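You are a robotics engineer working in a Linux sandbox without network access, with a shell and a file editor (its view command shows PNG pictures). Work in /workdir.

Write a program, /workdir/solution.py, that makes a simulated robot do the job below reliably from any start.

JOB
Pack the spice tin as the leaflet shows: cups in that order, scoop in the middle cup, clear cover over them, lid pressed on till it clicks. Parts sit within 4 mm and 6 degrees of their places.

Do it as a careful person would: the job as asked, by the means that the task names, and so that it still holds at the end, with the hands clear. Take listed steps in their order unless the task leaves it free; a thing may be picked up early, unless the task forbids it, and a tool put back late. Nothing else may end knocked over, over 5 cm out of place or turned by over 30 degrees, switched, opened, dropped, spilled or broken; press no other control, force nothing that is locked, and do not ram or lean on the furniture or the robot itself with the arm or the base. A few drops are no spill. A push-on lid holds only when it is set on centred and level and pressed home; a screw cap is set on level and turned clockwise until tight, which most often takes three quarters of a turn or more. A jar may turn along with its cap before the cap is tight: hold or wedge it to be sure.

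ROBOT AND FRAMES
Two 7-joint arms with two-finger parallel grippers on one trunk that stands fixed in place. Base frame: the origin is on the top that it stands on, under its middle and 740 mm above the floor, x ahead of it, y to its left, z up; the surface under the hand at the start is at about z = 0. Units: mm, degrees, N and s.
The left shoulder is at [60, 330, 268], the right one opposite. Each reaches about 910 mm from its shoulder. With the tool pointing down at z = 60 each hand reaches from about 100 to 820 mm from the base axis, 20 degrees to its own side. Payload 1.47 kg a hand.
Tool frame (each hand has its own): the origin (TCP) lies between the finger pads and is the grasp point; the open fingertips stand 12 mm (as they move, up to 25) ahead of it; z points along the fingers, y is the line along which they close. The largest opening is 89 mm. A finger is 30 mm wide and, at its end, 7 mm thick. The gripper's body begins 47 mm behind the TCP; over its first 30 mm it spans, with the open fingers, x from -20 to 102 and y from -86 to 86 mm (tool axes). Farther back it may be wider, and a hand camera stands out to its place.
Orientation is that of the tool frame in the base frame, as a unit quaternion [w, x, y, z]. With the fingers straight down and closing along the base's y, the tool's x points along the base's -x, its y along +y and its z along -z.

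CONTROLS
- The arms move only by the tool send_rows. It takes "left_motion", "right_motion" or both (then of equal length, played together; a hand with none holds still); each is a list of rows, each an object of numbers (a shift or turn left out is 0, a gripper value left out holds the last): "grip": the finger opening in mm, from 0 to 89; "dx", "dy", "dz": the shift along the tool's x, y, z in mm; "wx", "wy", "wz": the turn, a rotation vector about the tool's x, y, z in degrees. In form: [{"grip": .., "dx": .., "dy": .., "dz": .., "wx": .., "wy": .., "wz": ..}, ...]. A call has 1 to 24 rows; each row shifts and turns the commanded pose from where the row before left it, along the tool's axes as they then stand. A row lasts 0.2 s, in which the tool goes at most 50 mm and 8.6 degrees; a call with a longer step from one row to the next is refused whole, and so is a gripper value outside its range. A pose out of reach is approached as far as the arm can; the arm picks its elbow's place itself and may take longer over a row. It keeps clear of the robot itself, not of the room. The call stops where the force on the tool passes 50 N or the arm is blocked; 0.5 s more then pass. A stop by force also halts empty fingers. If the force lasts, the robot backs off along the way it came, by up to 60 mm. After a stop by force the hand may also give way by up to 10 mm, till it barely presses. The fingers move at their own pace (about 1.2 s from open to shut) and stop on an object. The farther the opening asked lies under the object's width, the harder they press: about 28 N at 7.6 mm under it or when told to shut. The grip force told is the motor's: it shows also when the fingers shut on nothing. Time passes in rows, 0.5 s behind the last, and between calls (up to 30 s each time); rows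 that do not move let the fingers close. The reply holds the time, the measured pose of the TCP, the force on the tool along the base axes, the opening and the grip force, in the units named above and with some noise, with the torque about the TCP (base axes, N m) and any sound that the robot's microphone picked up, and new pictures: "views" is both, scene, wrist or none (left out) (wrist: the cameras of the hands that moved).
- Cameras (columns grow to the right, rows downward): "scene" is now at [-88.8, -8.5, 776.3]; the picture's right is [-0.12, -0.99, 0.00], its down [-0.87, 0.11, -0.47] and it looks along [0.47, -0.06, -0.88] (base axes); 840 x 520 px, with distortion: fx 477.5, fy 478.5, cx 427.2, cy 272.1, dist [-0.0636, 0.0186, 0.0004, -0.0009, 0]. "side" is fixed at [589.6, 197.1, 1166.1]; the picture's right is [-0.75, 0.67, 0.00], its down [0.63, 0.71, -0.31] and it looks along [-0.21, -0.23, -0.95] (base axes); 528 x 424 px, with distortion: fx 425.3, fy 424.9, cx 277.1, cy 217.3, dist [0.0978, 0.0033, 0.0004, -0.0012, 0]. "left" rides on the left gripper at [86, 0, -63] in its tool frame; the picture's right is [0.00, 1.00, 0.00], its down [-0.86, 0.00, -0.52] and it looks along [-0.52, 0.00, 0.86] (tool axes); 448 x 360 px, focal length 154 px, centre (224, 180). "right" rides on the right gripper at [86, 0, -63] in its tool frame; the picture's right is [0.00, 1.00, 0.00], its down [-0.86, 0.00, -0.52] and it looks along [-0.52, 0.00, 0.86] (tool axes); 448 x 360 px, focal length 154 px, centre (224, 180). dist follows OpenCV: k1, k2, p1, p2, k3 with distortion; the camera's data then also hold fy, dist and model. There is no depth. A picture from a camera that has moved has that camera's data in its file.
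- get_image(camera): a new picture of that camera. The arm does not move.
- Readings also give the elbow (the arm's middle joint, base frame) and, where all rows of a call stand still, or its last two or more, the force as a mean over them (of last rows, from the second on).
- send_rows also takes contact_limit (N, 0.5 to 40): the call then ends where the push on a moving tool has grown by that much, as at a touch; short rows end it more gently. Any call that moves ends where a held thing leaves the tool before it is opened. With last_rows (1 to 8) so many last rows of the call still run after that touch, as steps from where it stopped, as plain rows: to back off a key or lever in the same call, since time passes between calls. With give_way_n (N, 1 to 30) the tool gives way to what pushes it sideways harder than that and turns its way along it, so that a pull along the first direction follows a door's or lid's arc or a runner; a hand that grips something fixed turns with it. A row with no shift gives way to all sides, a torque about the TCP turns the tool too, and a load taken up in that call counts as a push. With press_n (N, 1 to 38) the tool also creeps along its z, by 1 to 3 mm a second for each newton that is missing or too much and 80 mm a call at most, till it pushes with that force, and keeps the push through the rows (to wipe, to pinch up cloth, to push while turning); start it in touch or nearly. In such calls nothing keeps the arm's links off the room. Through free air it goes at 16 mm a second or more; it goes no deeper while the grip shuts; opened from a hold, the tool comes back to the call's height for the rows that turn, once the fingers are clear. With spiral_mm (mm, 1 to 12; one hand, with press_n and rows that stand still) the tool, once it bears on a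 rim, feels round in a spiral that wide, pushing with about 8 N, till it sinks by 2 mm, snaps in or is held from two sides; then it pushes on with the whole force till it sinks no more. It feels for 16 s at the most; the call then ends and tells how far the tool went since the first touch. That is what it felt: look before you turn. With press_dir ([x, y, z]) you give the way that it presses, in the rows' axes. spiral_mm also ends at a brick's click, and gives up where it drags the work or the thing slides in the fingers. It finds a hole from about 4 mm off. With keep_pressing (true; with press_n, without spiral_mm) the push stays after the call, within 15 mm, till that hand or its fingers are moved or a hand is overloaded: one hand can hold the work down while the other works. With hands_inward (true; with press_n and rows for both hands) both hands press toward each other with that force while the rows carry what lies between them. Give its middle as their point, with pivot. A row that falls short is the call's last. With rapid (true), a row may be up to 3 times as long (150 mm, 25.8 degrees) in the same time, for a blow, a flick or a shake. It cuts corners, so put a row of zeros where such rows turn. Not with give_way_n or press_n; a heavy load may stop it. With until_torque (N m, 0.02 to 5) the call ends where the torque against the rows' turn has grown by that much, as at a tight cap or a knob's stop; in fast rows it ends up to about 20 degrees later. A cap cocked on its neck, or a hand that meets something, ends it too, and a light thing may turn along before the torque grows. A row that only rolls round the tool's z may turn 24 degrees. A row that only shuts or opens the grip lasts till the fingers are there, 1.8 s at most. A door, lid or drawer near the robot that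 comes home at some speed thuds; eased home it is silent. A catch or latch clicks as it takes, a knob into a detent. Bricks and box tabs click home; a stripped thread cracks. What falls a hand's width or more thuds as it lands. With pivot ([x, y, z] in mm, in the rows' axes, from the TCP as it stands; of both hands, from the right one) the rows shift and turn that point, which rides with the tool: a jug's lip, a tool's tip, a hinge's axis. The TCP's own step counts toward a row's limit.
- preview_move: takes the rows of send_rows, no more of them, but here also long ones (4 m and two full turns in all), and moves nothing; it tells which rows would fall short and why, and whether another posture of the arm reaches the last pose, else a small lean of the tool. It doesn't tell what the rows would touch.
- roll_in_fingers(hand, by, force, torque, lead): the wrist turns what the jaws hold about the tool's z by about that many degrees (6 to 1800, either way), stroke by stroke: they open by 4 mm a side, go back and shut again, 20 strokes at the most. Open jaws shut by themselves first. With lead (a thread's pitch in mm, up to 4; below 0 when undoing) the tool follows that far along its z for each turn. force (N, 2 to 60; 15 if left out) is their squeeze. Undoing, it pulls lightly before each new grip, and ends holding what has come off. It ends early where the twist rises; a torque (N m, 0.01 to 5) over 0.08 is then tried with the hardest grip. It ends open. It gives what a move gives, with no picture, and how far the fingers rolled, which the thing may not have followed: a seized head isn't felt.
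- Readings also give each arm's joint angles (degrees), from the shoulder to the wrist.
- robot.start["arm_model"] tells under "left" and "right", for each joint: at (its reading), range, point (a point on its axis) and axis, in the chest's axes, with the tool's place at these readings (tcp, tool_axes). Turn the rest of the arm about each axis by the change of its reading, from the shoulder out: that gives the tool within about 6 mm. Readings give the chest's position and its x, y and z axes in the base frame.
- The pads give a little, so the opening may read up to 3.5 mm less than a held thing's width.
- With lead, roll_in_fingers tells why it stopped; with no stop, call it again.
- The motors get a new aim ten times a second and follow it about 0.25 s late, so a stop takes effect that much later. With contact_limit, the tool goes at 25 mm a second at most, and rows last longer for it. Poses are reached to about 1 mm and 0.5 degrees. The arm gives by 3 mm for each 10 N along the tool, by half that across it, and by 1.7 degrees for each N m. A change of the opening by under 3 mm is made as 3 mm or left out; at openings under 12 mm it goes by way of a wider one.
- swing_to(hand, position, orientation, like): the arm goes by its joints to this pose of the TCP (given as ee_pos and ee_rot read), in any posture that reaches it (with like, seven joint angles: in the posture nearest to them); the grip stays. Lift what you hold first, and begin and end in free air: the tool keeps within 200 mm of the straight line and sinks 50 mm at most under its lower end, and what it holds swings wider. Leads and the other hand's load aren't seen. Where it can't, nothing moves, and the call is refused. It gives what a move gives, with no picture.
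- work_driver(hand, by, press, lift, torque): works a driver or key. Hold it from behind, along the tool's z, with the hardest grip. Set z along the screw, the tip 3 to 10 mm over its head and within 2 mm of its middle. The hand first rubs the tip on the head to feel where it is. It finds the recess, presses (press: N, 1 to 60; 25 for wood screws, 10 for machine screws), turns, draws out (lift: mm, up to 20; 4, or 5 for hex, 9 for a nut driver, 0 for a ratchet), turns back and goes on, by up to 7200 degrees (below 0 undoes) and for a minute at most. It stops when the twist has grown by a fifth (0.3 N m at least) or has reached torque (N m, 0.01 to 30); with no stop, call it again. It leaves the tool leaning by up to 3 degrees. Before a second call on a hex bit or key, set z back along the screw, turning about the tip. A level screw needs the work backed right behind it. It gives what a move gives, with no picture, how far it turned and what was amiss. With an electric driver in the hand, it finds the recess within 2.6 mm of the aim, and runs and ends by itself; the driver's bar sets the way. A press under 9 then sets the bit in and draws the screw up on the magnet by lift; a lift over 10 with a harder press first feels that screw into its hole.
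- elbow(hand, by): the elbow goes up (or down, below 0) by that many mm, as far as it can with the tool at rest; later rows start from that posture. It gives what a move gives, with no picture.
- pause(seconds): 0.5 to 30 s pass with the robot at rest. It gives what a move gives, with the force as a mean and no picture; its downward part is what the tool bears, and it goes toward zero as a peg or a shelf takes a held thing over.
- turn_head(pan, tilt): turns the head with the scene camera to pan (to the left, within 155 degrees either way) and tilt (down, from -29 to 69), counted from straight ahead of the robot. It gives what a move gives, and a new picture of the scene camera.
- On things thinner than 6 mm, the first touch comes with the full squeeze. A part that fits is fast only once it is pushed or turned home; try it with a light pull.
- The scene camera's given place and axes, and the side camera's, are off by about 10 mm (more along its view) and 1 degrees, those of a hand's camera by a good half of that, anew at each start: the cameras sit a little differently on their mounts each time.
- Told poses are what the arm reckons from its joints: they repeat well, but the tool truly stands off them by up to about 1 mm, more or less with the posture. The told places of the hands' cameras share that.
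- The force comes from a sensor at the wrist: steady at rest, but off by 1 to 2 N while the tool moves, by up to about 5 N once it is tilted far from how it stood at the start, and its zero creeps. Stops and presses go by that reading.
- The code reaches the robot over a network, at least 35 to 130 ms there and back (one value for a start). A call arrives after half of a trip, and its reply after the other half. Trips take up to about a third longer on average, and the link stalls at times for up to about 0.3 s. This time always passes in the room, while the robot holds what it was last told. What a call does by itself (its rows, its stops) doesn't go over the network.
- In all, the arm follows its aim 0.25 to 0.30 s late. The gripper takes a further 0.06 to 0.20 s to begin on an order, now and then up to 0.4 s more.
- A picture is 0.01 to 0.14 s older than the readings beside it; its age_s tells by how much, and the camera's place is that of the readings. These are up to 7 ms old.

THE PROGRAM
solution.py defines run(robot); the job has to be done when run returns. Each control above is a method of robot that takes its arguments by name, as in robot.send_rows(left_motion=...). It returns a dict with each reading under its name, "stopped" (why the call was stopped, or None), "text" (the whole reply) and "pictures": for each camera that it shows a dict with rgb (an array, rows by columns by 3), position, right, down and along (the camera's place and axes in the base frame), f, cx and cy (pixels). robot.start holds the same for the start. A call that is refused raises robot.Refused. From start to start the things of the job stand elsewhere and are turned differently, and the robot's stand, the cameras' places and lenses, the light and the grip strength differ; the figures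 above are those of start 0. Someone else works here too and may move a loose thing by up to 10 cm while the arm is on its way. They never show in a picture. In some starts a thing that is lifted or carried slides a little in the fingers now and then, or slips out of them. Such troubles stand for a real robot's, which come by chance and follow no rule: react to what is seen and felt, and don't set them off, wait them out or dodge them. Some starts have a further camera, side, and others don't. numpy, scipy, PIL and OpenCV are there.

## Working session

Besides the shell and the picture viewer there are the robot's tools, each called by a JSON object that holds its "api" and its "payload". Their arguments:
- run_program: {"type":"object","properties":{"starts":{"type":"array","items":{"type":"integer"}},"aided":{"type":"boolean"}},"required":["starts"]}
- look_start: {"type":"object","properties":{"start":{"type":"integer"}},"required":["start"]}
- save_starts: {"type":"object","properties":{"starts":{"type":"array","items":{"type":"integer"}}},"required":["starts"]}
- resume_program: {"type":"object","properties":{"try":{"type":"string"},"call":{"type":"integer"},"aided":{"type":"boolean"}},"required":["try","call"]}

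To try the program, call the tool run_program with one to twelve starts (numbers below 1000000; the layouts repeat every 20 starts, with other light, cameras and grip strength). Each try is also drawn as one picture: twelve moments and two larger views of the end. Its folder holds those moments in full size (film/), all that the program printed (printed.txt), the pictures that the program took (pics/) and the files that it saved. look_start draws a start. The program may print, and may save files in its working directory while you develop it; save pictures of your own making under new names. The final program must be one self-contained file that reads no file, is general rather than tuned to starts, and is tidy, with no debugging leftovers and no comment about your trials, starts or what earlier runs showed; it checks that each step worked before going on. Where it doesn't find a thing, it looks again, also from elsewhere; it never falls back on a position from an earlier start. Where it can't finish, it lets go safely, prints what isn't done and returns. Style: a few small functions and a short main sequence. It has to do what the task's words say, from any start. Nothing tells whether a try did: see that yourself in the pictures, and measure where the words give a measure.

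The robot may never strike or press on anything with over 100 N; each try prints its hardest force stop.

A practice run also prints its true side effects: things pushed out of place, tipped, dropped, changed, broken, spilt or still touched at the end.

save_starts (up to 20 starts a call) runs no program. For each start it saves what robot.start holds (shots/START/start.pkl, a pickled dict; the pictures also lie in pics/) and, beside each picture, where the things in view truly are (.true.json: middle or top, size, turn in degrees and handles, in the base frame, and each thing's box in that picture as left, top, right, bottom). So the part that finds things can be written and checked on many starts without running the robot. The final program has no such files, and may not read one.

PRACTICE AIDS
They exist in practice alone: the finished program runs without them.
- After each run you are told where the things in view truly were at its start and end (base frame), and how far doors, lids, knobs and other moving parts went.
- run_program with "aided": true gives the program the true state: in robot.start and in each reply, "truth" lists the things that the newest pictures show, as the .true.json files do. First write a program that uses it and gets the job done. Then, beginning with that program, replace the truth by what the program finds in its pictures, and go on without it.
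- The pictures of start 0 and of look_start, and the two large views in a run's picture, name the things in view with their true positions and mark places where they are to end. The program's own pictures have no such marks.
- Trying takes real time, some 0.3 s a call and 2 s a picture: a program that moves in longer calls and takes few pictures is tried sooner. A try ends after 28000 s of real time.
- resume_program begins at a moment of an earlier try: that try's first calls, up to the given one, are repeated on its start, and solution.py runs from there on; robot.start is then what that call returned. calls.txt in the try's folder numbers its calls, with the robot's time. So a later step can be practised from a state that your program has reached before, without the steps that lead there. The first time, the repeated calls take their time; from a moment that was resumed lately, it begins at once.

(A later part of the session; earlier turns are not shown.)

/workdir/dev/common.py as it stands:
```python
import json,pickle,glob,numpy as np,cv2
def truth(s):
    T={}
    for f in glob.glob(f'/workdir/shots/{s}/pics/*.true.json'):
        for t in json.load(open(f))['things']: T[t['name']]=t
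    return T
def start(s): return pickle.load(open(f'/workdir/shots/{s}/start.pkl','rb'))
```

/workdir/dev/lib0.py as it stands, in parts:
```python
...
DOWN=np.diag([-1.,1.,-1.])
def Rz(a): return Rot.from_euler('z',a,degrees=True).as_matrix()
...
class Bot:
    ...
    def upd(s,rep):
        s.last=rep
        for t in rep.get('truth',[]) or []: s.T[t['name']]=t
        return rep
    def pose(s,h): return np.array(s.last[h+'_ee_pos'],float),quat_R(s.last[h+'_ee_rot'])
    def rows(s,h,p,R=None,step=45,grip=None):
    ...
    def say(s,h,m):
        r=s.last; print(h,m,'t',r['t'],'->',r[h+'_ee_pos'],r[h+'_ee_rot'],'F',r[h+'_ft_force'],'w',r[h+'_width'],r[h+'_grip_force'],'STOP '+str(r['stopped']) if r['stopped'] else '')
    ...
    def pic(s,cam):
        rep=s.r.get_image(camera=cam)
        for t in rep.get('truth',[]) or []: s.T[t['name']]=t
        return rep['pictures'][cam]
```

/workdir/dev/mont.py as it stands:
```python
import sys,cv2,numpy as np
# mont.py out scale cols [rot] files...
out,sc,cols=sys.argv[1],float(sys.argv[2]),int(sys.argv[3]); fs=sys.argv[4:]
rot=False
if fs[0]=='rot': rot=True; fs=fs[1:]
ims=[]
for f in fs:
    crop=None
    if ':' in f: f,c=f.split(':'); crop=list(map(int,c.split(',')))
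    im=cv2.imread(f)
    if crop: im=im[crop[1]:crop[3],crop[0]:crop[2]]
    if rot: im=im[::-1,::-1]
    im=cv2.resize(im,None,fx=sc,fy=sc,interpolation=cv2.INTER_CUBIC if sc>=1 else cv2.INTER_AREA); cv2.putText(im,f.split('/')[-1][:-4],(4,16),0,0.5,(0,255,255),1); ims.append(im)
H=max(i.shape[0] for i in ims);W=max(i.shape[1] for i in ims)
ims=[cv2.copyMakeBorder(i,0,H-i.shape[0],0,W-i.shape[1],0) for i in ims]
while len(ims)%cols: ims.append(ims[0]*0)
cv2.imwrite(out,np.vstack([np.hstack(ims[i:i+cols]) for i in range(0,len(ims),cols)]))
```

```bash
cd /workdir; cut -c1-170 runs/005*/printed.txt; python3 dev/mont.py view/a.png 1.3 4 rot $(ls runs/005*/pics/*right.png | tail -8)
```

```text
right move [249. -82.  90.] t 2.0 -> [248.4, -82.8, 89.8] [0.0, 0.0, 1.0, -0.002] F [0.5, 0.2, 0.0] w 19.6 0.0 
right move [249. -82.  53.] t 3.4 -> [249.9, -81.3, 53.2] [-0.001, 0.001, 1.0, -0.001] F [0.0, -0.3, 0.0] w 19.6 0.1 
right grip 34 t 4.7 -> [249.5, -81.4, 53.1] [-0.001, 0.0, 1.0, 0.001] F [0.4, 0.1, -0.1] w 33.6 0.1 
right grip 38 t 5.7 -> [249.4, -81.5, 52.8] [-0.001, 0.0, 1.0, 0.001] F [0.2, -0.1, -0.9] w 37.6 0.0 
right grip 41 t 6.5 -> [249.4, -81.5, 52.6] [-0.001, 0.001, 1.0, 0.001] F [0.3, 0.0, -0.9] w 41.2 0.1 
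right grip 44 t 8.1 -> [249.5, -81.6, 53.2] [0.0, 0.001, 1.0, 0.001] F [0.3, 0.2, -0.2] w 43.6 0.0 
right grip 47 t 9.8 -> [249.4, -81.6, 53.8] [-0.001, 0.0, 1.0, 0.003] F [-0.4, 0.8, 2.6] w 47.5 0.0 
   TRUE turmeric [249.0, -85.0, 20.0] 0 [0.0, 40.0] -118.0
right move [249. -82.  75.] t 11.5 -> [248.6, -82.1, 73.7] [-0.001, -0.001, 1.0, -0.003] F [0.3, 0.0, -0.7] w 47.2 0.1 
   TRUE turmeric [249.0, -86.0, 39.0] 0 [19.0, 60.0] -118.0
right move [249. -82. 120.] t 12.8 -> [249.1, -82.6, 119.9] [0.003, 0.0, 1.0, 0.001] F [-0.1, 0.2, -0.6] w 47.2 0.0 
   TRUE turmeric [249.0, -86.0, 85.0] 1 [65.0, 106.0] -118.0
right move [299. -82. 120.] t 14.4 -> [299.0, -81.5, 120.1] [-0.002, -0.26, 0.966, 0.001] F [0.2, -0.1, -0.4] w 47.2 0.1 
   TRUE turmeric [300.0, -85.0, 86.0] 0 [65.0, 106.0] -88.0
right move [249. -82. 120.] t 15.9 -> [249.0, -82.4, 119.7] [0.0, 0.003, 1.0, -0.001] F [0.0, -0.2, 0.2] w 46.8 0.1 
   TRUE turmeric [230.0, -47.0, 21.0] 0 [1.0, 41.0] -122.0
right move [249. -82.  70.] t 17.0 -> [249.1, -81.5, 70.2] [-0.001, 0.001, 1.0, -0.002] F [-0.1, 0.5, -0.1] w 46.4 0.1 
right move [249. -82.  48.] t 19.3 -> [249.3, -81.6, 63.9] [0.0, 0.001, 1.0, -0.001] F [0.3, -0.3, 0.8] w 46.4 0.0 STOP stopped in row 8 (right hand): the force on the to
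   TRUE turmeric [230.0, -47.0, 20.0] 0 [0.0, 40.0] -122.0
right grip 15 t 20.8 -> [249.5, -81.3, 64.5] [0.001, 0.001, 1.0, 0.0] F [0.7, 0.5, 2.5] w 14.8 0.6 
   TRUE turmeric [228.0, -58.0, 24.0] 10 [-2.0, 49.0] -124.0
right move [249. -82. 100.] t 21.8 -> [249.1, -82.7, 99.2] [0.001, 0.001, 1.0, 0.0] F [-0.1, 0.1, 0.1] w 14.4 0.1 
right move [412. -80. 100.] t 23.3 -> [411.7, -79.3, 99.7] [-0.002, -0.003, 1.0, 0.001] F [0.0, 0.0, -0.1] w 69.6 0.1 
right move [412. -80.  52.] t 24.8 -> [411.9, -79.7, 52.0] [0.002, 0.0, 1.0, 0.001] F [-0.2, -0.1, 0.0] w 69.6 0.1 
right grip 45 t 26.2 -> [411.9, -79.7, 52.3] [0.003, 0.0, 1.0, 0.002] F [-0.1, -0.1, 1.2] w 55.6 24.8 
   TRUE cumin [412.0, -80.0, 20.0] 0 [0.0, 40.0] 163.0
right move [412. -80. 120.] t 27.7 -> [412.4, -79.8, 119.8] [-0.003, 0.0, 1.0, 0.0] F [0.2, 0.1, -0.7] w 55.6 25.1 
   TRUE cumin [413.0, -80.0, 87.0] 1 [67.0, 108.0] 163.0
right move [412. -80.  62.] t 28.9 -> [412.2, -80.4, 62.4] [0.0, 0.0, 1.0, -0.004] F [0.0, 0.4, 0.0] w 55.6 24.8 
right move [412. -80.  45.] t 32.0 -> [412.4, -79.2, 52.5] [-0.001, 0.0, 1.0, 0.001] F [-0.1, 0.1, 0.6] w 55.6 24.6 STOP stopped in row 13 (right hand): the force on the 
   TRUE cumin [413.0, -80.0, 20.0] 0 [0.0, 40.0] 163.0
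right grip 70 t 33.3 -> [412.4, -79.2, 52.4] [-0.001, 0.0, 1.0, 0.001] F [-0.1, 0.2, 0.2] w 70.3 0.0 
   TRUE cumin [413.0, -80.0, 20.0] 0 [0.0, 40.0] 163.0
right move [412. -80. 100.] t 34.4 -> [411.4, -81.2, 99.6] [0.003, 0.0, 1.0, 0.002] F [-0.2, -0.1, 0.3] w 70.3 0.0 
   TRUE cumin [413.0, -80.0, 20.0] 0 [0.0, 40.0] 163.0
right move [412. -80. 100.] t 35.4 -> [412.5, -79.8, 100.3] [-0.002, 0.0, 1.0, 0.001] F [-0.1, -0.2, -0.3] w 70.3 0.0 
right move [412. -80. 100.] t 36.2 -> [411.4, -79.8, 100.2] [-0.001, 0.0, 1.0, -0.004] F [-0.2, -0.1, -0.1] w 70.3 0.1 
right move [412.5 -80.  100. ] t 37.0 -> [412.3, -79.9, 100.2] [0.003, 0.0, 1.0, 0.001] F [-0.2, 0.2, -0.1] w 70.3 0.2 
right move [413. -80. 100.] t 37.8 -> [413.6, -79.6, 100.0] [-0.002, 0.0, 1.0, 0.001] F [-0.1, -0.2, 0.3] w 70.3 0.0 
right move [414. -80. 100.] t 38.7 -> [413.6, -80.6, 100.1] [-0.002, 0.0, 1.0, 0.001] F [-0.6, 0.0, 0.2] w 70.3 0.1 
right move [414. -79. 100.] t 39.5 -> [414.0, -79.1, 100.1] [0.003, 0.001, 1.0, -0.003] F [0.0, 0.1, -0.1] w 70.3 0.2 
right move [414. -79. 103.] t 40.3 -> [414.1, -78.2, 102.5] [-0.001, 0.0, 1.0, 0.001] F [-0.4, -0.1, 0.3] w 70.3 0.0 
right move [412. -80. 100.] t 41.1 -> [412.4, -80.9, 100.4] [-0.001, 0.001, 1.0, 0.001] F [-0.1, -0.2, 0.2] w 70.3 0.0 
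right move [412. -80. 100.] t 42.0 -> [412.1, -79.7, 100.2] [-0.001, 0.0, 1.0, 0.001] F [-0.1, 0.0, 0.2] w 70.3 0.0 
```

View /workdir/view/a.png

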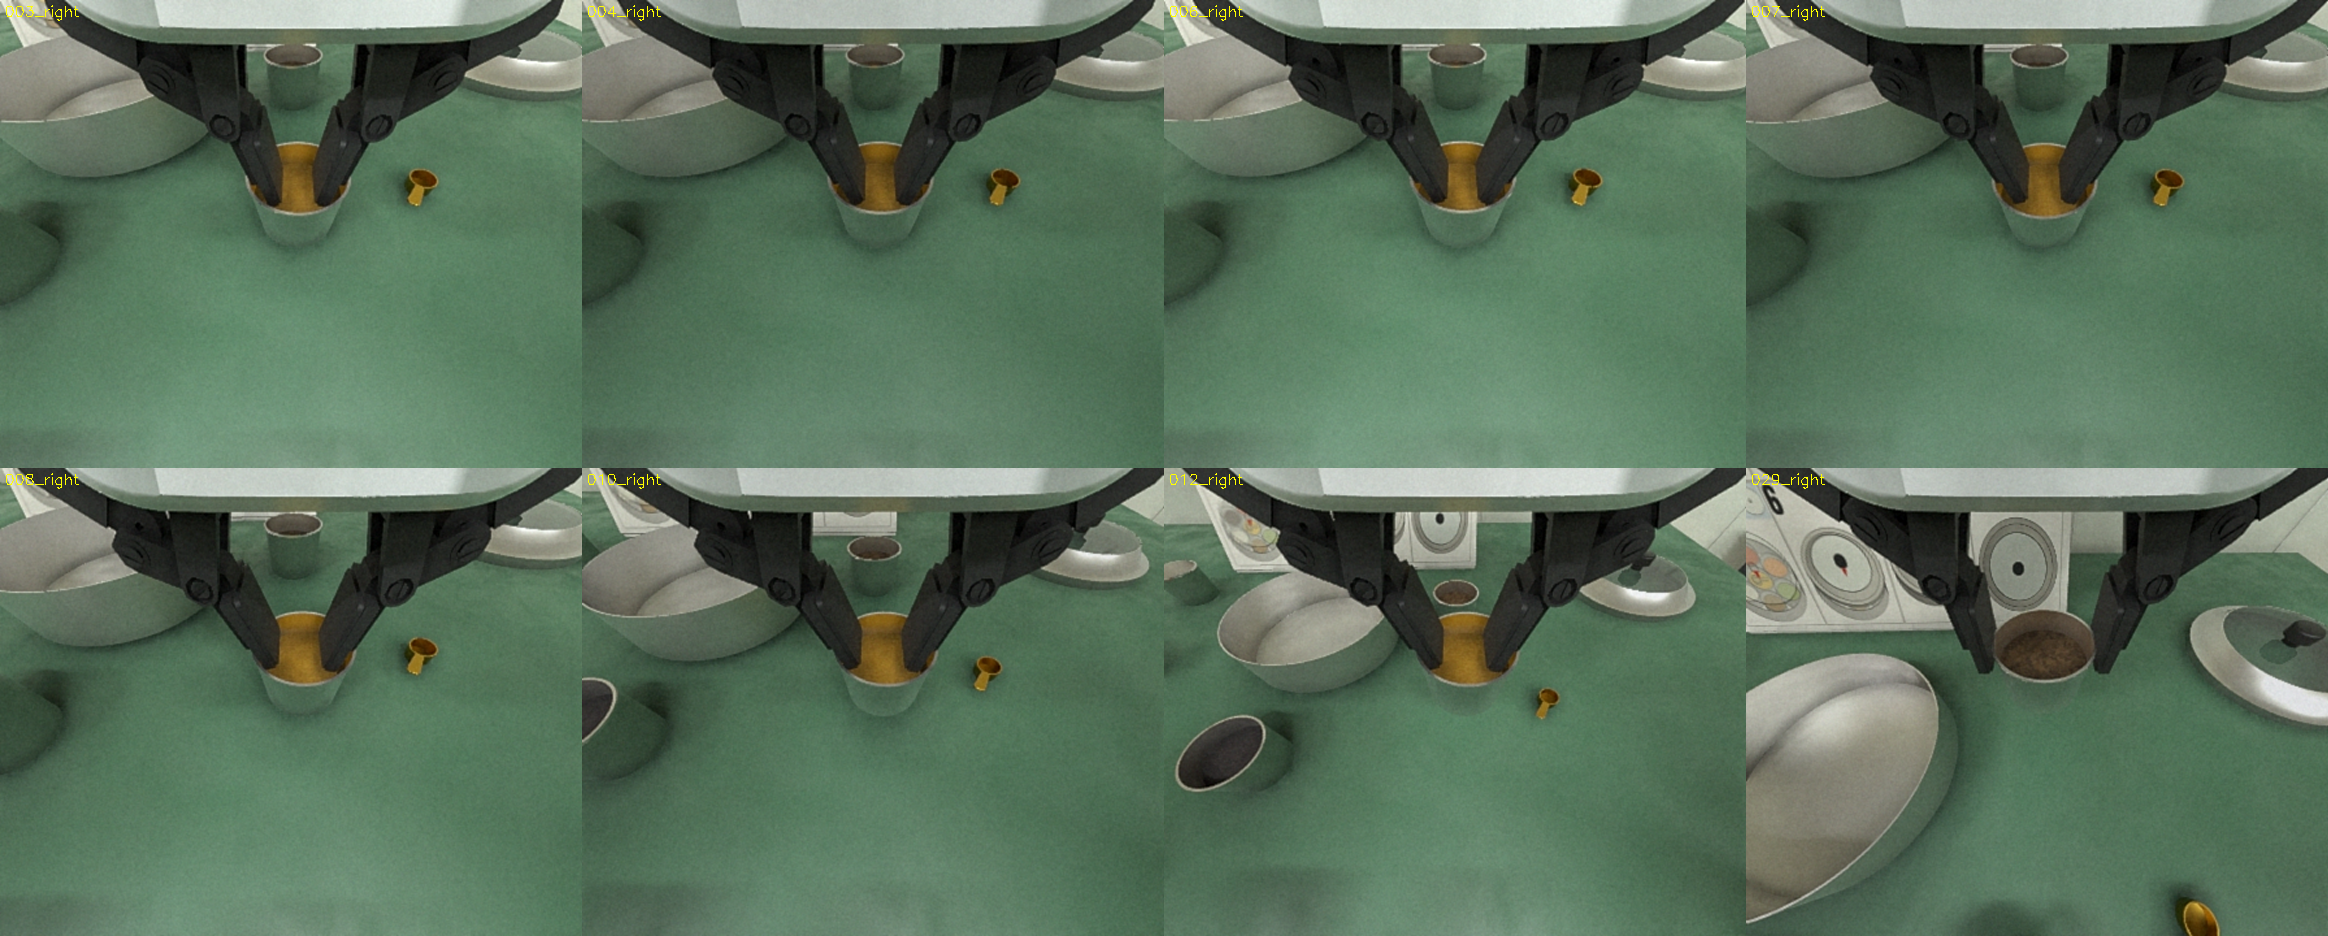

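```bash
cd /workdir
python3 - <<'E'
import sys; sys.path.insert(0,'dev')
from common import *
P=[]
for s in range(20):
    for n,t in truth(s).items():
        if 'leaflet' in n: continue
        x,y=t['centre'][:2]
        d=min(np.hypot(x-60,y-330),np.hypot(x-60,y+330))
        if d<215 or np.hypot(x,y)<135: P.append((s,n.split()[-2][:5],x,y,round(d)))
print(len(P),P)
open('solution.py','w').write(open('dev/lib0.py').read()+'P=%r\n'%P+'''
import time
def run(robot):
    b=Bot(robot)
    def q(R):
        x=Rot.from_matrix(R).as_quat(); return [x[3],x[0],x[1],x[2]]
    def swing(h,p,phi,like=None):
        k={'like':like} if like else {}
        try:
            b.upd(robot.swing_to(hand=h,position=p,orientation=q(Rz(phi)@DOWN),**k)); b.say(h,'swing'); print(b.last[h+'_joint angles'])
        except robot.Refused as e: print('REFUSED',e)
    def legs(h,ws):
        p,R=b.pose(h); rows=[]
        for (p1,dphi) in ws:
            n=max(1,int(np.ceil(abs(dphi)/60))); p1=np.array(p1,float); d=(p1-p)/n
            for i in range(n):
                v=R.T@d; rows.append(dict(dx=v[0],dy=v[1],dz=v[2],wz=-dphi/n)); R=Rz(dphi/n)@R
            p=p1
        return rows
    out=[]
    for h,o,sg in (('right','left',-1),('left','right',1)):
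        swing(o,[200,-sg*680,300],-sg*70+180,[-sg*0+(-70 if True else 0),0,0,110,0,110,0])
        swing(h,[350,sg*150,200],-sg*32+180,[32,0,0,110,0,110,0])
        b.pic('scene')
        az0=-sg*32
        for s,n,x,y,d in P:
            az=np.degrees(np.arctan2(y-sg*330,x-60)); line=''
            t0=time.time()
            if np.hypot(x-60,y-sg*330)>800: continue
            for j7 in (-150,-90,-45,0,45,90,150):
                r=robot.preview_move(**{h+'_motion':legs(h,[([x,y,140],az-az0+j7),([x,y,52 if n!='spice' else 26],0)])})
                t=r['text']; out.append((h,s,n,x,y,j7,t))
                line+=('O' if 'short' not in t else 'l' if 'it does with' in t else 'x' if 'no clear posture' in t else 'p')
            print(h,s,n,x,y,d,line,round(time.time()-t0,1))
    pickle.dump(out,open('prev.pkl','wb'))
''')
E
```

```text
48 [(0, 'turme', 183.0, -229.0, 159), (0, 'seed', 171.0, -409.0, 136), (0, 'seed', 154.0, 257.0, 119), (1, 'seed', 119.0, 184.0, 157), (1, 'lenti', 205.0, 364.0, 149), (2, 'powde', 142.0, 497.0, 186), (2, 'dal', 223.0, 359.0, 166), (3, 'seed', 221.0, 200.0, 207), (3, 'lenti', 228.0, 397.0, 181), (4, 'dal', 199.0, 252.0, 159), (5, 'dal', 136.0, 174.0, 174), (6, 'lenti', 162.0, 279.0, 114), (6, 'spice', 156.0, -255.0, 122), (7, 'powde', 228.0, 226.0, 198), (7, 'seed', 182.0, -212.0, 170), (7, 'spice', 250.0, -235.0, 212), (8, 'powde', 59.0, 213.0, 117), (8, 'lenti', 150.0, 456.0, 155), (9, 'powde', 197.0, 453.0, 184), (9, 'dal', 103.0, 76.0, 258), (10, 'turme', 133.0, -131.0, 212), (10, 'seed', 273.0, -307.0, 214), (10, 'dal', 85.0, 83.0, 248), (10, 'lenti', 23.0, 213.0, 123), (10, 'spice', 165.0, -316.0, 106), (11, 'seed', 190.0, -209.0, 178), (11, 'dal', 44.0, 193.0, 138), (11, 'seed', 262.0, -364.0, 205), (11, 'lenti', 264.0, 328.0, 204), (12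, 'lenti', 247.0, 265.0, 198), (12, 'spice', 248.0, -274.0, 196), (13, 'turme', 128.0, 26.0, 312), (13, 'dal', 119.0, 241.0, 107), (13, 'seed', 113.0, -172.0, 167), (13, 'spice', 189.0, -170.0, 206), (14, 'seed', 141.0, -174.0, 176), (15, 'lenti', 165.0, 397.0, 125), (16, 'turme', 83.0, -84.0, 247), (16, 'dal', 159.0, 171.0, 187), (16, 'lenti', 59.0, 226.0, 104), (17, 'powde', 127.0, 132.0, 209), (17, 'seed', 120.0, -19.0, 317), (17, 'lenti', 200.0, 285.0, 147), (18, 'lenti', 216.0, 204.0, 201), (19, 'turme', 129.0, 38.0, 300), (19, 'dal', 205.0, 351.0, 147), (19, 'seed', 168.0, 226.0, 150), (19, 'seed', 144.0, 508.0, 197)]
```

{"api": "run_program", "payload": {"starts": [1]}}

```text
start 1: the program ran to its end; ended at 64 s after 664 calls; force stops 0; side effects: none; picture: runs/006_start1/film.png
truly, at the start (base frame, mm): round spice tin middle [374.0, 82.0, 24.0], turned -78.0 degrees; turmeric cup middle [249.0, -82.0, 20.0], turned -117.0 degrees; chilli powder cup middle [312.0, 287.0, 20.0], turned -72.0 degrees; mustard seed cup middle [212.0, 90.0, 20.0], turned 42.0 degrees; urad dal cup middle [470.0, 318.0, 20.0], turned 80.0 degrees; cumin seed cup middle [412.0, -80.0, 20.0], turned 163.0 degrees; fennel seed cup middle [119.0, 184.0, 20.0], turned 42.0 degrees; red lentil cup middle [205.0, 364.0, 20.0], turned -72.0 degrees; brass spice scoop middle [269.0, -170.0, 6.0], turned 148.0 degrees; clear inner cover middle [407.0, 606.0, 8.0], turned -21.0 degrees; spice tin lid middle [497.0, -353.0, 24.0], turned -130.0 degrees; leaflet middle [645.0, 98.0, 133.0], turned -89.0 degrees
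truly, at the end (base frame, mm): round spice tin middle [374.0, 82.0, 24.0], turned -78.0 degrees; turmeric cup middle [249.0, -82.0, 20.0], turned -117.0 degrees; chilli powder cup middle [312.0, 287.0, 20.0], turned -72.0 degrees; mustard seed cup middle [212.0, 90.0, 20.0], turned 42.0 degrees; urad dal cup middle [470.0, 318.0, 20.0], turned 80.0 degrees; cumin seed cup middle [412.0, -80.0, 20.0], turned 163.0 degrees; fennel seed cup middle [119.0, 184.0, 20.0], turned 42.0 degrees; red lentil cup middle [205.0, 364.0, 20.0], turned -72.0 degrees; brass spice scoop middle [269.0, -170.0, 6.0], turned 148.0 degrees; clear inner cover middle [407.0, 606.0, 8.0], turned -21.0 degrees; spice tin lid middle [497.0, -353.0, 24.0], turned -130.0 degrees; leaflet middle [645.0, 98.0, 133.0], turned -89.0 degrees
0 317 OOOOOOO 1.8
right 17 lenti 200.0 285.0 147 pllllll 8.6
right 18 lenti 216.0 204.0 201 OOOOOpO 3.1
right 19 turme 129.0 38.0 300 OOOOOOO 1.6
right 19 dal 205.0 351.0 147 lllllxl 7.9
right 19 seed 168.0 226.0 150 lllllll 7.7
right swing t 34.9 -> [198.7, -680.9, 300.7] [0.0, 0.817, -0.576, 0.001] F [-0.4, 0.0, 0.7] w 88.8 0.0 
[-36.1, -22.7, -27.1, 124.7, -10.4, 75.8, 11.5]
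left swing t 37.2 -> [349.5, 149.5, 199.6] [-0.001, 0.961, -0.275, 0.0] F [-0.2, 0.1, 0.2] w 88.8 0.0 
[-13.7, -31.5, 41.5, 143.7, 22.8, 62.9, -19.4]
left 0 turme 183.0 -229.0 159 lllllll 8.1
left 0 seed 171.0 -409.0 136 xxxxllx 9.8
left 0 seed 154.0 257.0 119 lxplxxl 5.6
left 1 seed 119.0 184.0 157 ppppppp 6.8
left 1 lenti 205.0 364.0 149 llpppll 5.9
left 2 powde 142.0 497.0 186 OOOOOOp 4.8
left 2 dal 223.0 359.0 166 OOOOOOp 4.4
left 3 seed 221.0 200.0 207 OOOOOOO 3.4
left 3 lenti 228.0 397.0 181 OOOOOOp 4.4
left 4 dal 199.0 252.0 159 ppppppp 6.8
left 5 dal 136.0 174.0 174 OOOOOOp 6.3
left 6 lenti 162.0 279.0 114 lxxlxxl 5.7
left 6 spice 156.0 -255.0 122 xllxxll 7.4
left 7 powde 228.0 226.0 198 OOOOOOO 5.4
left 7 seed 182.0 -212.0 170 lllllll 5.7
left 7 spice 250.0 -235.0 212 OpOOOOO 2.5
left 8 powde 59.0 213.0 117 lxlllxl 6.4
left 8 lenti 150.0 456.0 155 llppplp 6.2
left 9 powde 197.0 453.0 184 OOOOOOp 6.3
left 9 dal 103.0 76.0 258 OOOOOOO 4.2
left 10 turme 133.0 -131.0 212 OOOpOOO 3.5
left 10 seed 273.0 -307.0 214 OOOOOOO 1.9
left 10 dal 85.0 83.0 248 OOOOOOO 5.4
left 10 lenti 23.0 213.0 123 lxxlpxl 7.1
left 10 spice 165.0 -316.0 106 xxxxxlx 9.8
left 11 seed 190.0 -209.0 178 ppppppp 8.1
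left 11 dal 44.0 193.0 138 llpppll 6.8
left 11 seed 262.0 -364.0 205 ppppppp 8.4
left 11 lenti 264.0 328.0 204 OOOOOOO 5.1
left 12 lenti 247.0 265.0 198 OOOOOOO 5.8
left 12 spice 248.0 -274.0 196 OOOOOOO 5.6
left 13 turme 128.0 26.0 312 OOOOOOO 1.9
left 13 dal 119.0 241.0 107 xxxlxxl 7.9
left 13 seed 113.0 -172.0 167 lllllll 9.3
left 13 spice 189.0 -170.0 206 OOpOOOO 3.2
left 14 seed 141.0 -174.0 176 lllllll 9.3
left 15 lenti 165.0 397.0 125 lxxlpxl 8.3
left 16 turme 83.0 -84.0 247 OOOOOOO 2.9
left 16 dal 159.0 171.0 187 OOOOOOp 7.4
left 16 lenti 59.0 226.0 104 xxxlxxx 7.2
left 17 powde 127.0 132.0 209 OOOOOOO 6.2
left 17 seed 120.0 -19.0 317 OOOOOOO 2.1
left 17 lenti 200.0 285.0 147 plpppll 6.5
left 18 lenti 216.0 204.0 201 OOOOOOO 7.1
left 19 turme 129.0 38.0 300 OOOOOOO 1.8
left 19 dal 205.0 351.0 147 llpppll 8.2
left 19 seed 168.0 226.0 150 plpppll 6.4
left 19 seed 144.0 508.0 197 OOOOOOO 6.4
```

```bash
cd /workdir; cut -c1-170 runs/006*/printed.txt | head -12; python3 - <<'E'
import pickle,glob,re,collections
o=pickle.load(open(glob.glob('runs/006*/prev.pkl')[0],'rb'))
D=collections.defaultdict(lambda:{'left':'','right':''})
for h,s,n,x,y,j,t in o: D[(s,n,x,y)][h]+=('O' if 'short' not in t else 'l' if 'it does with' in t else 'x' if 'no clear posture' in t else 'p')
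for k,v in D.items(): print(k,v['left'],v['right'],end=' | ')
c=collections.Counter(re.sub(r'[-\d.]+','#',t[-1]) for t in o)
for k,v in c.most_common(14): print(v,k)
E
```

```text
left swing t 4.0 -> [200.4, 680.3, 299.7] [0.002, 0.819, 0.574, 0.001] F [0.3, 0.1, -0.1] w 88.8 0.1 
[-35.9, -22.6, -27.2, 124.7, -10.2, 75.7, 11.2]
right swing t 7.3 -> [350.4, -149.9, 199.7] [-0.002, 0.961, 0.276, 0.0] F [-0.2, 0.0, -0.3] w 88.8 0.1 
[-13.3, -31.2, 40.9, 143.6, 22.6, 62.9, -19.5]
right 0 turme 183.0 -229.0 159 lpppppp 6.5
right 0 seed 171.0 -409.0 136 llpppll 7.4
right 0 seed 154.0 257.0 119 llxxxlx 10.2
right 1 seed 119.0 184.0 157 lllllll 6.6
right 1 lenti 205.0 364.0 149 xllllxl 8.5
right 2 dal 223.0 359.0 166 OOOOOlp 8.1
right 3 seed 221.0 200.0 207 OOOOOpO 2.6
right 3 lenti 228.0 397.0 181 llllllx 8.5
(0, 'turme', 183.0, -229.0) lllllll lpppppp | (0, 'seed', 171.0, -409.0) xxxxllx llpppll | (0, 'seed', 154.0, 257.0) lxplxxl llxxxlx | (1, 'seed', 119.0, 184.0) ppppppp lllllll | (1, 'lenti', 205.0, 364.0) llpppll xllllxl | (2, 'dal', 223.0, 359.0) OOOOOOp OOOOOlp | (3, 'seed', 221.0, 200.0) OOOOOOO OOOOOpO | (3, 'lenti', 228.0, 397.0) OOOOOOp llllllx | (4, 'dal', 199.0, 252.0) ppppppp lllllll | (5, 'dal', 136.0, 174.0) OOOOOOp lllllll | (6, 'lenti', 162.0, 279.0) lxxlxxl xlxxllx | (6, 'spice', 156.0, -255.0) xllxxll lxxlpxl | (7, 'powde', 228.0, 226.0) OOOOOOO OOOOOpO | (7, 'seed', 182.0, -212.0) lllllll pOOOOOO | (7, 'spice', 250.0, -235.0) OpOOOOO OOOOOOO | (8, 'powde', 59.0, 213.0) lxlllxl lxlllxl | (8, 'lenti', 150.0, 456.0) llppplp xxxxxxx | (9, 'powde', 197.0, 453.0) OOOOOOp xxxxxxx | (9, 'dal', 103.0, 76.0) OOOOOOO OOOOOOO | (10, 'turme', 133.0, -131.0) OOOpOOO OOOOOOO | (10, 'seed', 273.0, -307.0) OOOOOOO OOOOOOO | (10, 'dal', 85.0, 83.0) OOOOOOO OOOOOOO | (10, 'lenti',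 23.0, 213.0) lxxlpxl lxlllxl | (10, 'spice', 165.0, -316.0) xxxxxlx xxxlxxx | (11, 'seed', 190.0, -209.0) ppppppp pOOOOOO | (11, 'dal', 44.0, 193.0) llpppll lllllll | (11, 'seed', 262.0, -364.0) ppppppp OOOOOOO | (11, 'lenti', 264.0, 328.0) OOOOOOO OOOOOOO | (12, 'lenti', 247.0, 265.0) OOOOOOO OOOOOOO | (12, 'spice', 248.0, -274.0) OOOOOOO OpOOOOO | (13, 'turme', 128.0, 26.0) OOOOOOO OOOOOOO | (13, 'dal', 119.0, 241.0) xxxlxxl lxxlxxx | (13, 'seed', 113.0, -172.0) lllllll pOOOOOO | (13, 'spice', 189.0, -170.0) OOpOOOO OOOOOOO | (14, 'seed', 141.0, -174.0) lllllll pOOOOOO | (15, 'lenti', 165.0, 397.0) lxxlpxl xxlxxxx | (16, 'turme', 83.0, -84.0) OOOOOOO OOOOlOO | (16, 'dal', 159.0, 171.0) OOOOOOp pOpOpOO | (16, 'lenti', 59.0, 226.0) xxxlxxx lxxxxxx | (17, 'powde', 127.0, 132.0) OOOOOOO OOOpOOO | (17, 'seed', 120.0, -19.0) OOOOOOO OOOOOOO | (17, 'lenti', 200.0, 285.0) plpppll pllllll | (18, 'lenti', 216.0, 204.0) OOOOOOO OOOOOpO | (19, 'turme', 129.0, 38.0) OOOOOOO OOOOOOO | (19, 'dal', 205.0, 351.0) llpppll lllllxl | (19, 'seed', 168.0, 226.0) plpppll lllllll | (2, 'powde', 142.0, 497.0) OOOOOOp  | (19, 'seed', 144.0, 508.0) OOOOOOO  | 312 every row is in reach
61 right hand would fall short: row #, # (row #: the arm would meet the other arm; short by # mm and # degrees; no clear posture reaches the last pose from here; it does with the tool turned by [#, #, #] degrees about the base axes)
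40 left hand would fall short: row # (row #: joint #, # at its end (# is at the shoulder); short by # mm and # degrees; another posture of the arm reaches the last pose)
36 right hand would fall short: row #, # (row #: the arm would meet the other arm; short by # mm and # degrees; no clear posture reaches the last pose from here)
35 left hand would fall short: row #, # (row #: the arm would meet the other arm; short by # mm and # degrees; no clear posture reaches the last pose from here; it does with the tool turned by [#, #, #] degrees about the base axes)
34 left hand would fall short: row #, # (row #: the arm would meet the robot's body; short by # mm and # degrees; no clear posture reaches the last pose from here; it does with the tool turned by [#, #, #] degrees about the base axes)
24 left hand would fall short: row #, # (row #: the arm would meet the robot's body; short by # mm and # degrees; no clear posture reaches the last pose from here)
13 right hand would fall short: row # (row #: joint #, # at its end (# is at the shoulder); short by # mm and # degrees; another posture of the arm reaches the last pose)
12 left hand would fall short: row #, # (row #: the arm would meet the other arm; short by # mm and # degrees; no clear posture reaches the last pose from here)
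10 right hand would fall short: row #, # (row #: the arm would meet the robot's body; short by # mm and # degrees; no clear posture reaches the last pose from here; it does with the tool turned by [#, #, #] degrees about the base axes)
9 right hand would fall short: row #, # (row #: the arm would meet the robot's body; short by # mm and # degrees; no clear posture reaches the last pose from here)
7 right hand would fall short: row # (row #: the arm would meet the other arm; short by # mm and # degrees; no clear posture reaches the last pose from here; it does with the tool turned by [#, #, #] degrees about the base axes)
7 left hand would fall short: row # (row #: the arm is stretched; short by # mm and # degrees; another posture of the arm reaches the last pose)
6 right hand would fall short: row # (row #: the arm would meet the other arm; short by # mm and # degrees; another posture of the arm reaches the last pose)
```

```bash
cd /workdir
python3 - <<'E'
import cv2,numpy as np,pickle,glob
P='runs/003_start1/pics/'
# corners read from the 2x rotated montage
def rect(f,src,dst):
    im=cv2.imread(P+f)[::-1,::-1]
    H,_=cv2.findHomography((np.float32(src)+0.5)/2-0.5,np.float32(dst)*4)
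    return cv2.warpPerspective(np.ascontiguousarray(im),H,(1680,1188),flags=cv2.INTER_CUBIC)
a=rect('005_right.png',[(217,132),(808,139),(155,621),(922,600)],[(0,0),(420,0),(0,297),(420,297)])
im=cv2.imread(P+'008_right.png')[::-1,::-1]; b=cv2.resize(im[105:185,180:275],None,fx=8,fy=8,interpolation=cv2.INTER_CUBIC)
im=cv2.imread(P+'009_right.png')[::-1,::-1]; c=cv2.resize(im[112:202,182:272],None,fx=8,fy=8,interpolation=cv2.INTER_CUBIC)
cv2.imwrite('view/a.png',np.hstack([b,c[:640]]))
o=pickle.load(open(glob.glob('runs/006*/prev.pkl')[0],'rb'))
import re
for h,s,n,x,y,j,t in o:
    if j==0 and (y>0)==(h=='left') and 'short' in t: print(h,s,n,x,y,round(np.hypot(x-60,abs(y)-330)),t[t.find('('):][7:45],re.findall(r'short by [\d.]+',t),re.findall(r'\[.*\]',t))
E
```

```text
right 0 turme 183.0 -229.0 159  joint 2, 4 at its end (1 is at the sh ['short by 17.0'] []
right 0 seed 171.0 -409.0 136  joint 2, 4 at its end (1 is at the sh ['short by 52.0'] []
right 6 spice 156.0 -255.0 122  the arm would meet the robot's body;  ['short by 14.0'] ['[-9.0, 12.0, 0.0]']
right 10 spice 165.0 -316.0 106  the arm would meet the robot's body;  ['short by 31.0'] ['[-2.0, 15.0, 0.0]']
left 0 seed 154.0 257.0 119  the arm would meet the robot's body;  ['short by 16.0'] ['[-2.0, 15.0, 0.0]']
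left 1 seed 119.0 184.0 157  joint 2, 4 at its end (1 is at the sh ['short by 21.0'] []
left 1 lenti 205.0 364.0 149  joint 2, 4 at its end (1 is at the sh ['short by 34.0'] []
left 4 dal 199.0 252.0 159  joint 2, 4 at its end (1 is at the sh ['short by 12.0'] []
left 6 lenti 162.0 279.0 114  the arm would meet the robot's body;  ['short by 19.0'] ['[-5.0, 14.0, 0.0]']
left 8 powde 59.0 213.0 117  the arm would meet the robot's body;  ['short by 22.0'] ['[15.0, 0.0, 0.0]']
left 8 lenti 150.0 456.0 155  joint 2, 4 at its end (1 is at the sh ['short by 23.0'] []
left 10 lenti 23.0 213.0 123  the arm would meet the robot's body;  ['short by 32.0'] ['[14.0, -5.0, 0.0]']
left 11 dal 44.0 193.0 138  joint 2, 4 at its end (1 is at the sh ['short by 50.0'] []
left 13 dal 119.0 241.0 107  the arm would meet the robot's body;  ['short by 20.0'] ['[13.0, 8.0, 0.0]']
left 15 lenti 165.0 397.0 125  the arm would meet the robot's body;  ['short by 10.0'] ['[-15.0, 3.0, 0.0]']
left 16 lenti 59.0 226.0 104  the arm would meet the robot's body;  ['short by 44.0'] ['[15.0, 0.0, 0.0]']
left 17 lenti 200.0 285.0 147  joint 2, 4 at its end (1 is at the sh ['short by 34.0'] []
left 19 dal 205.0 351.0 147  joint 2, 4 at its end (1 is at the sh ['short by 34.0'] []
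left 19 seed 168.0 226.0 150  joint 2, 4 at its end (1 is at the sh ['short by 32.0'] []
```

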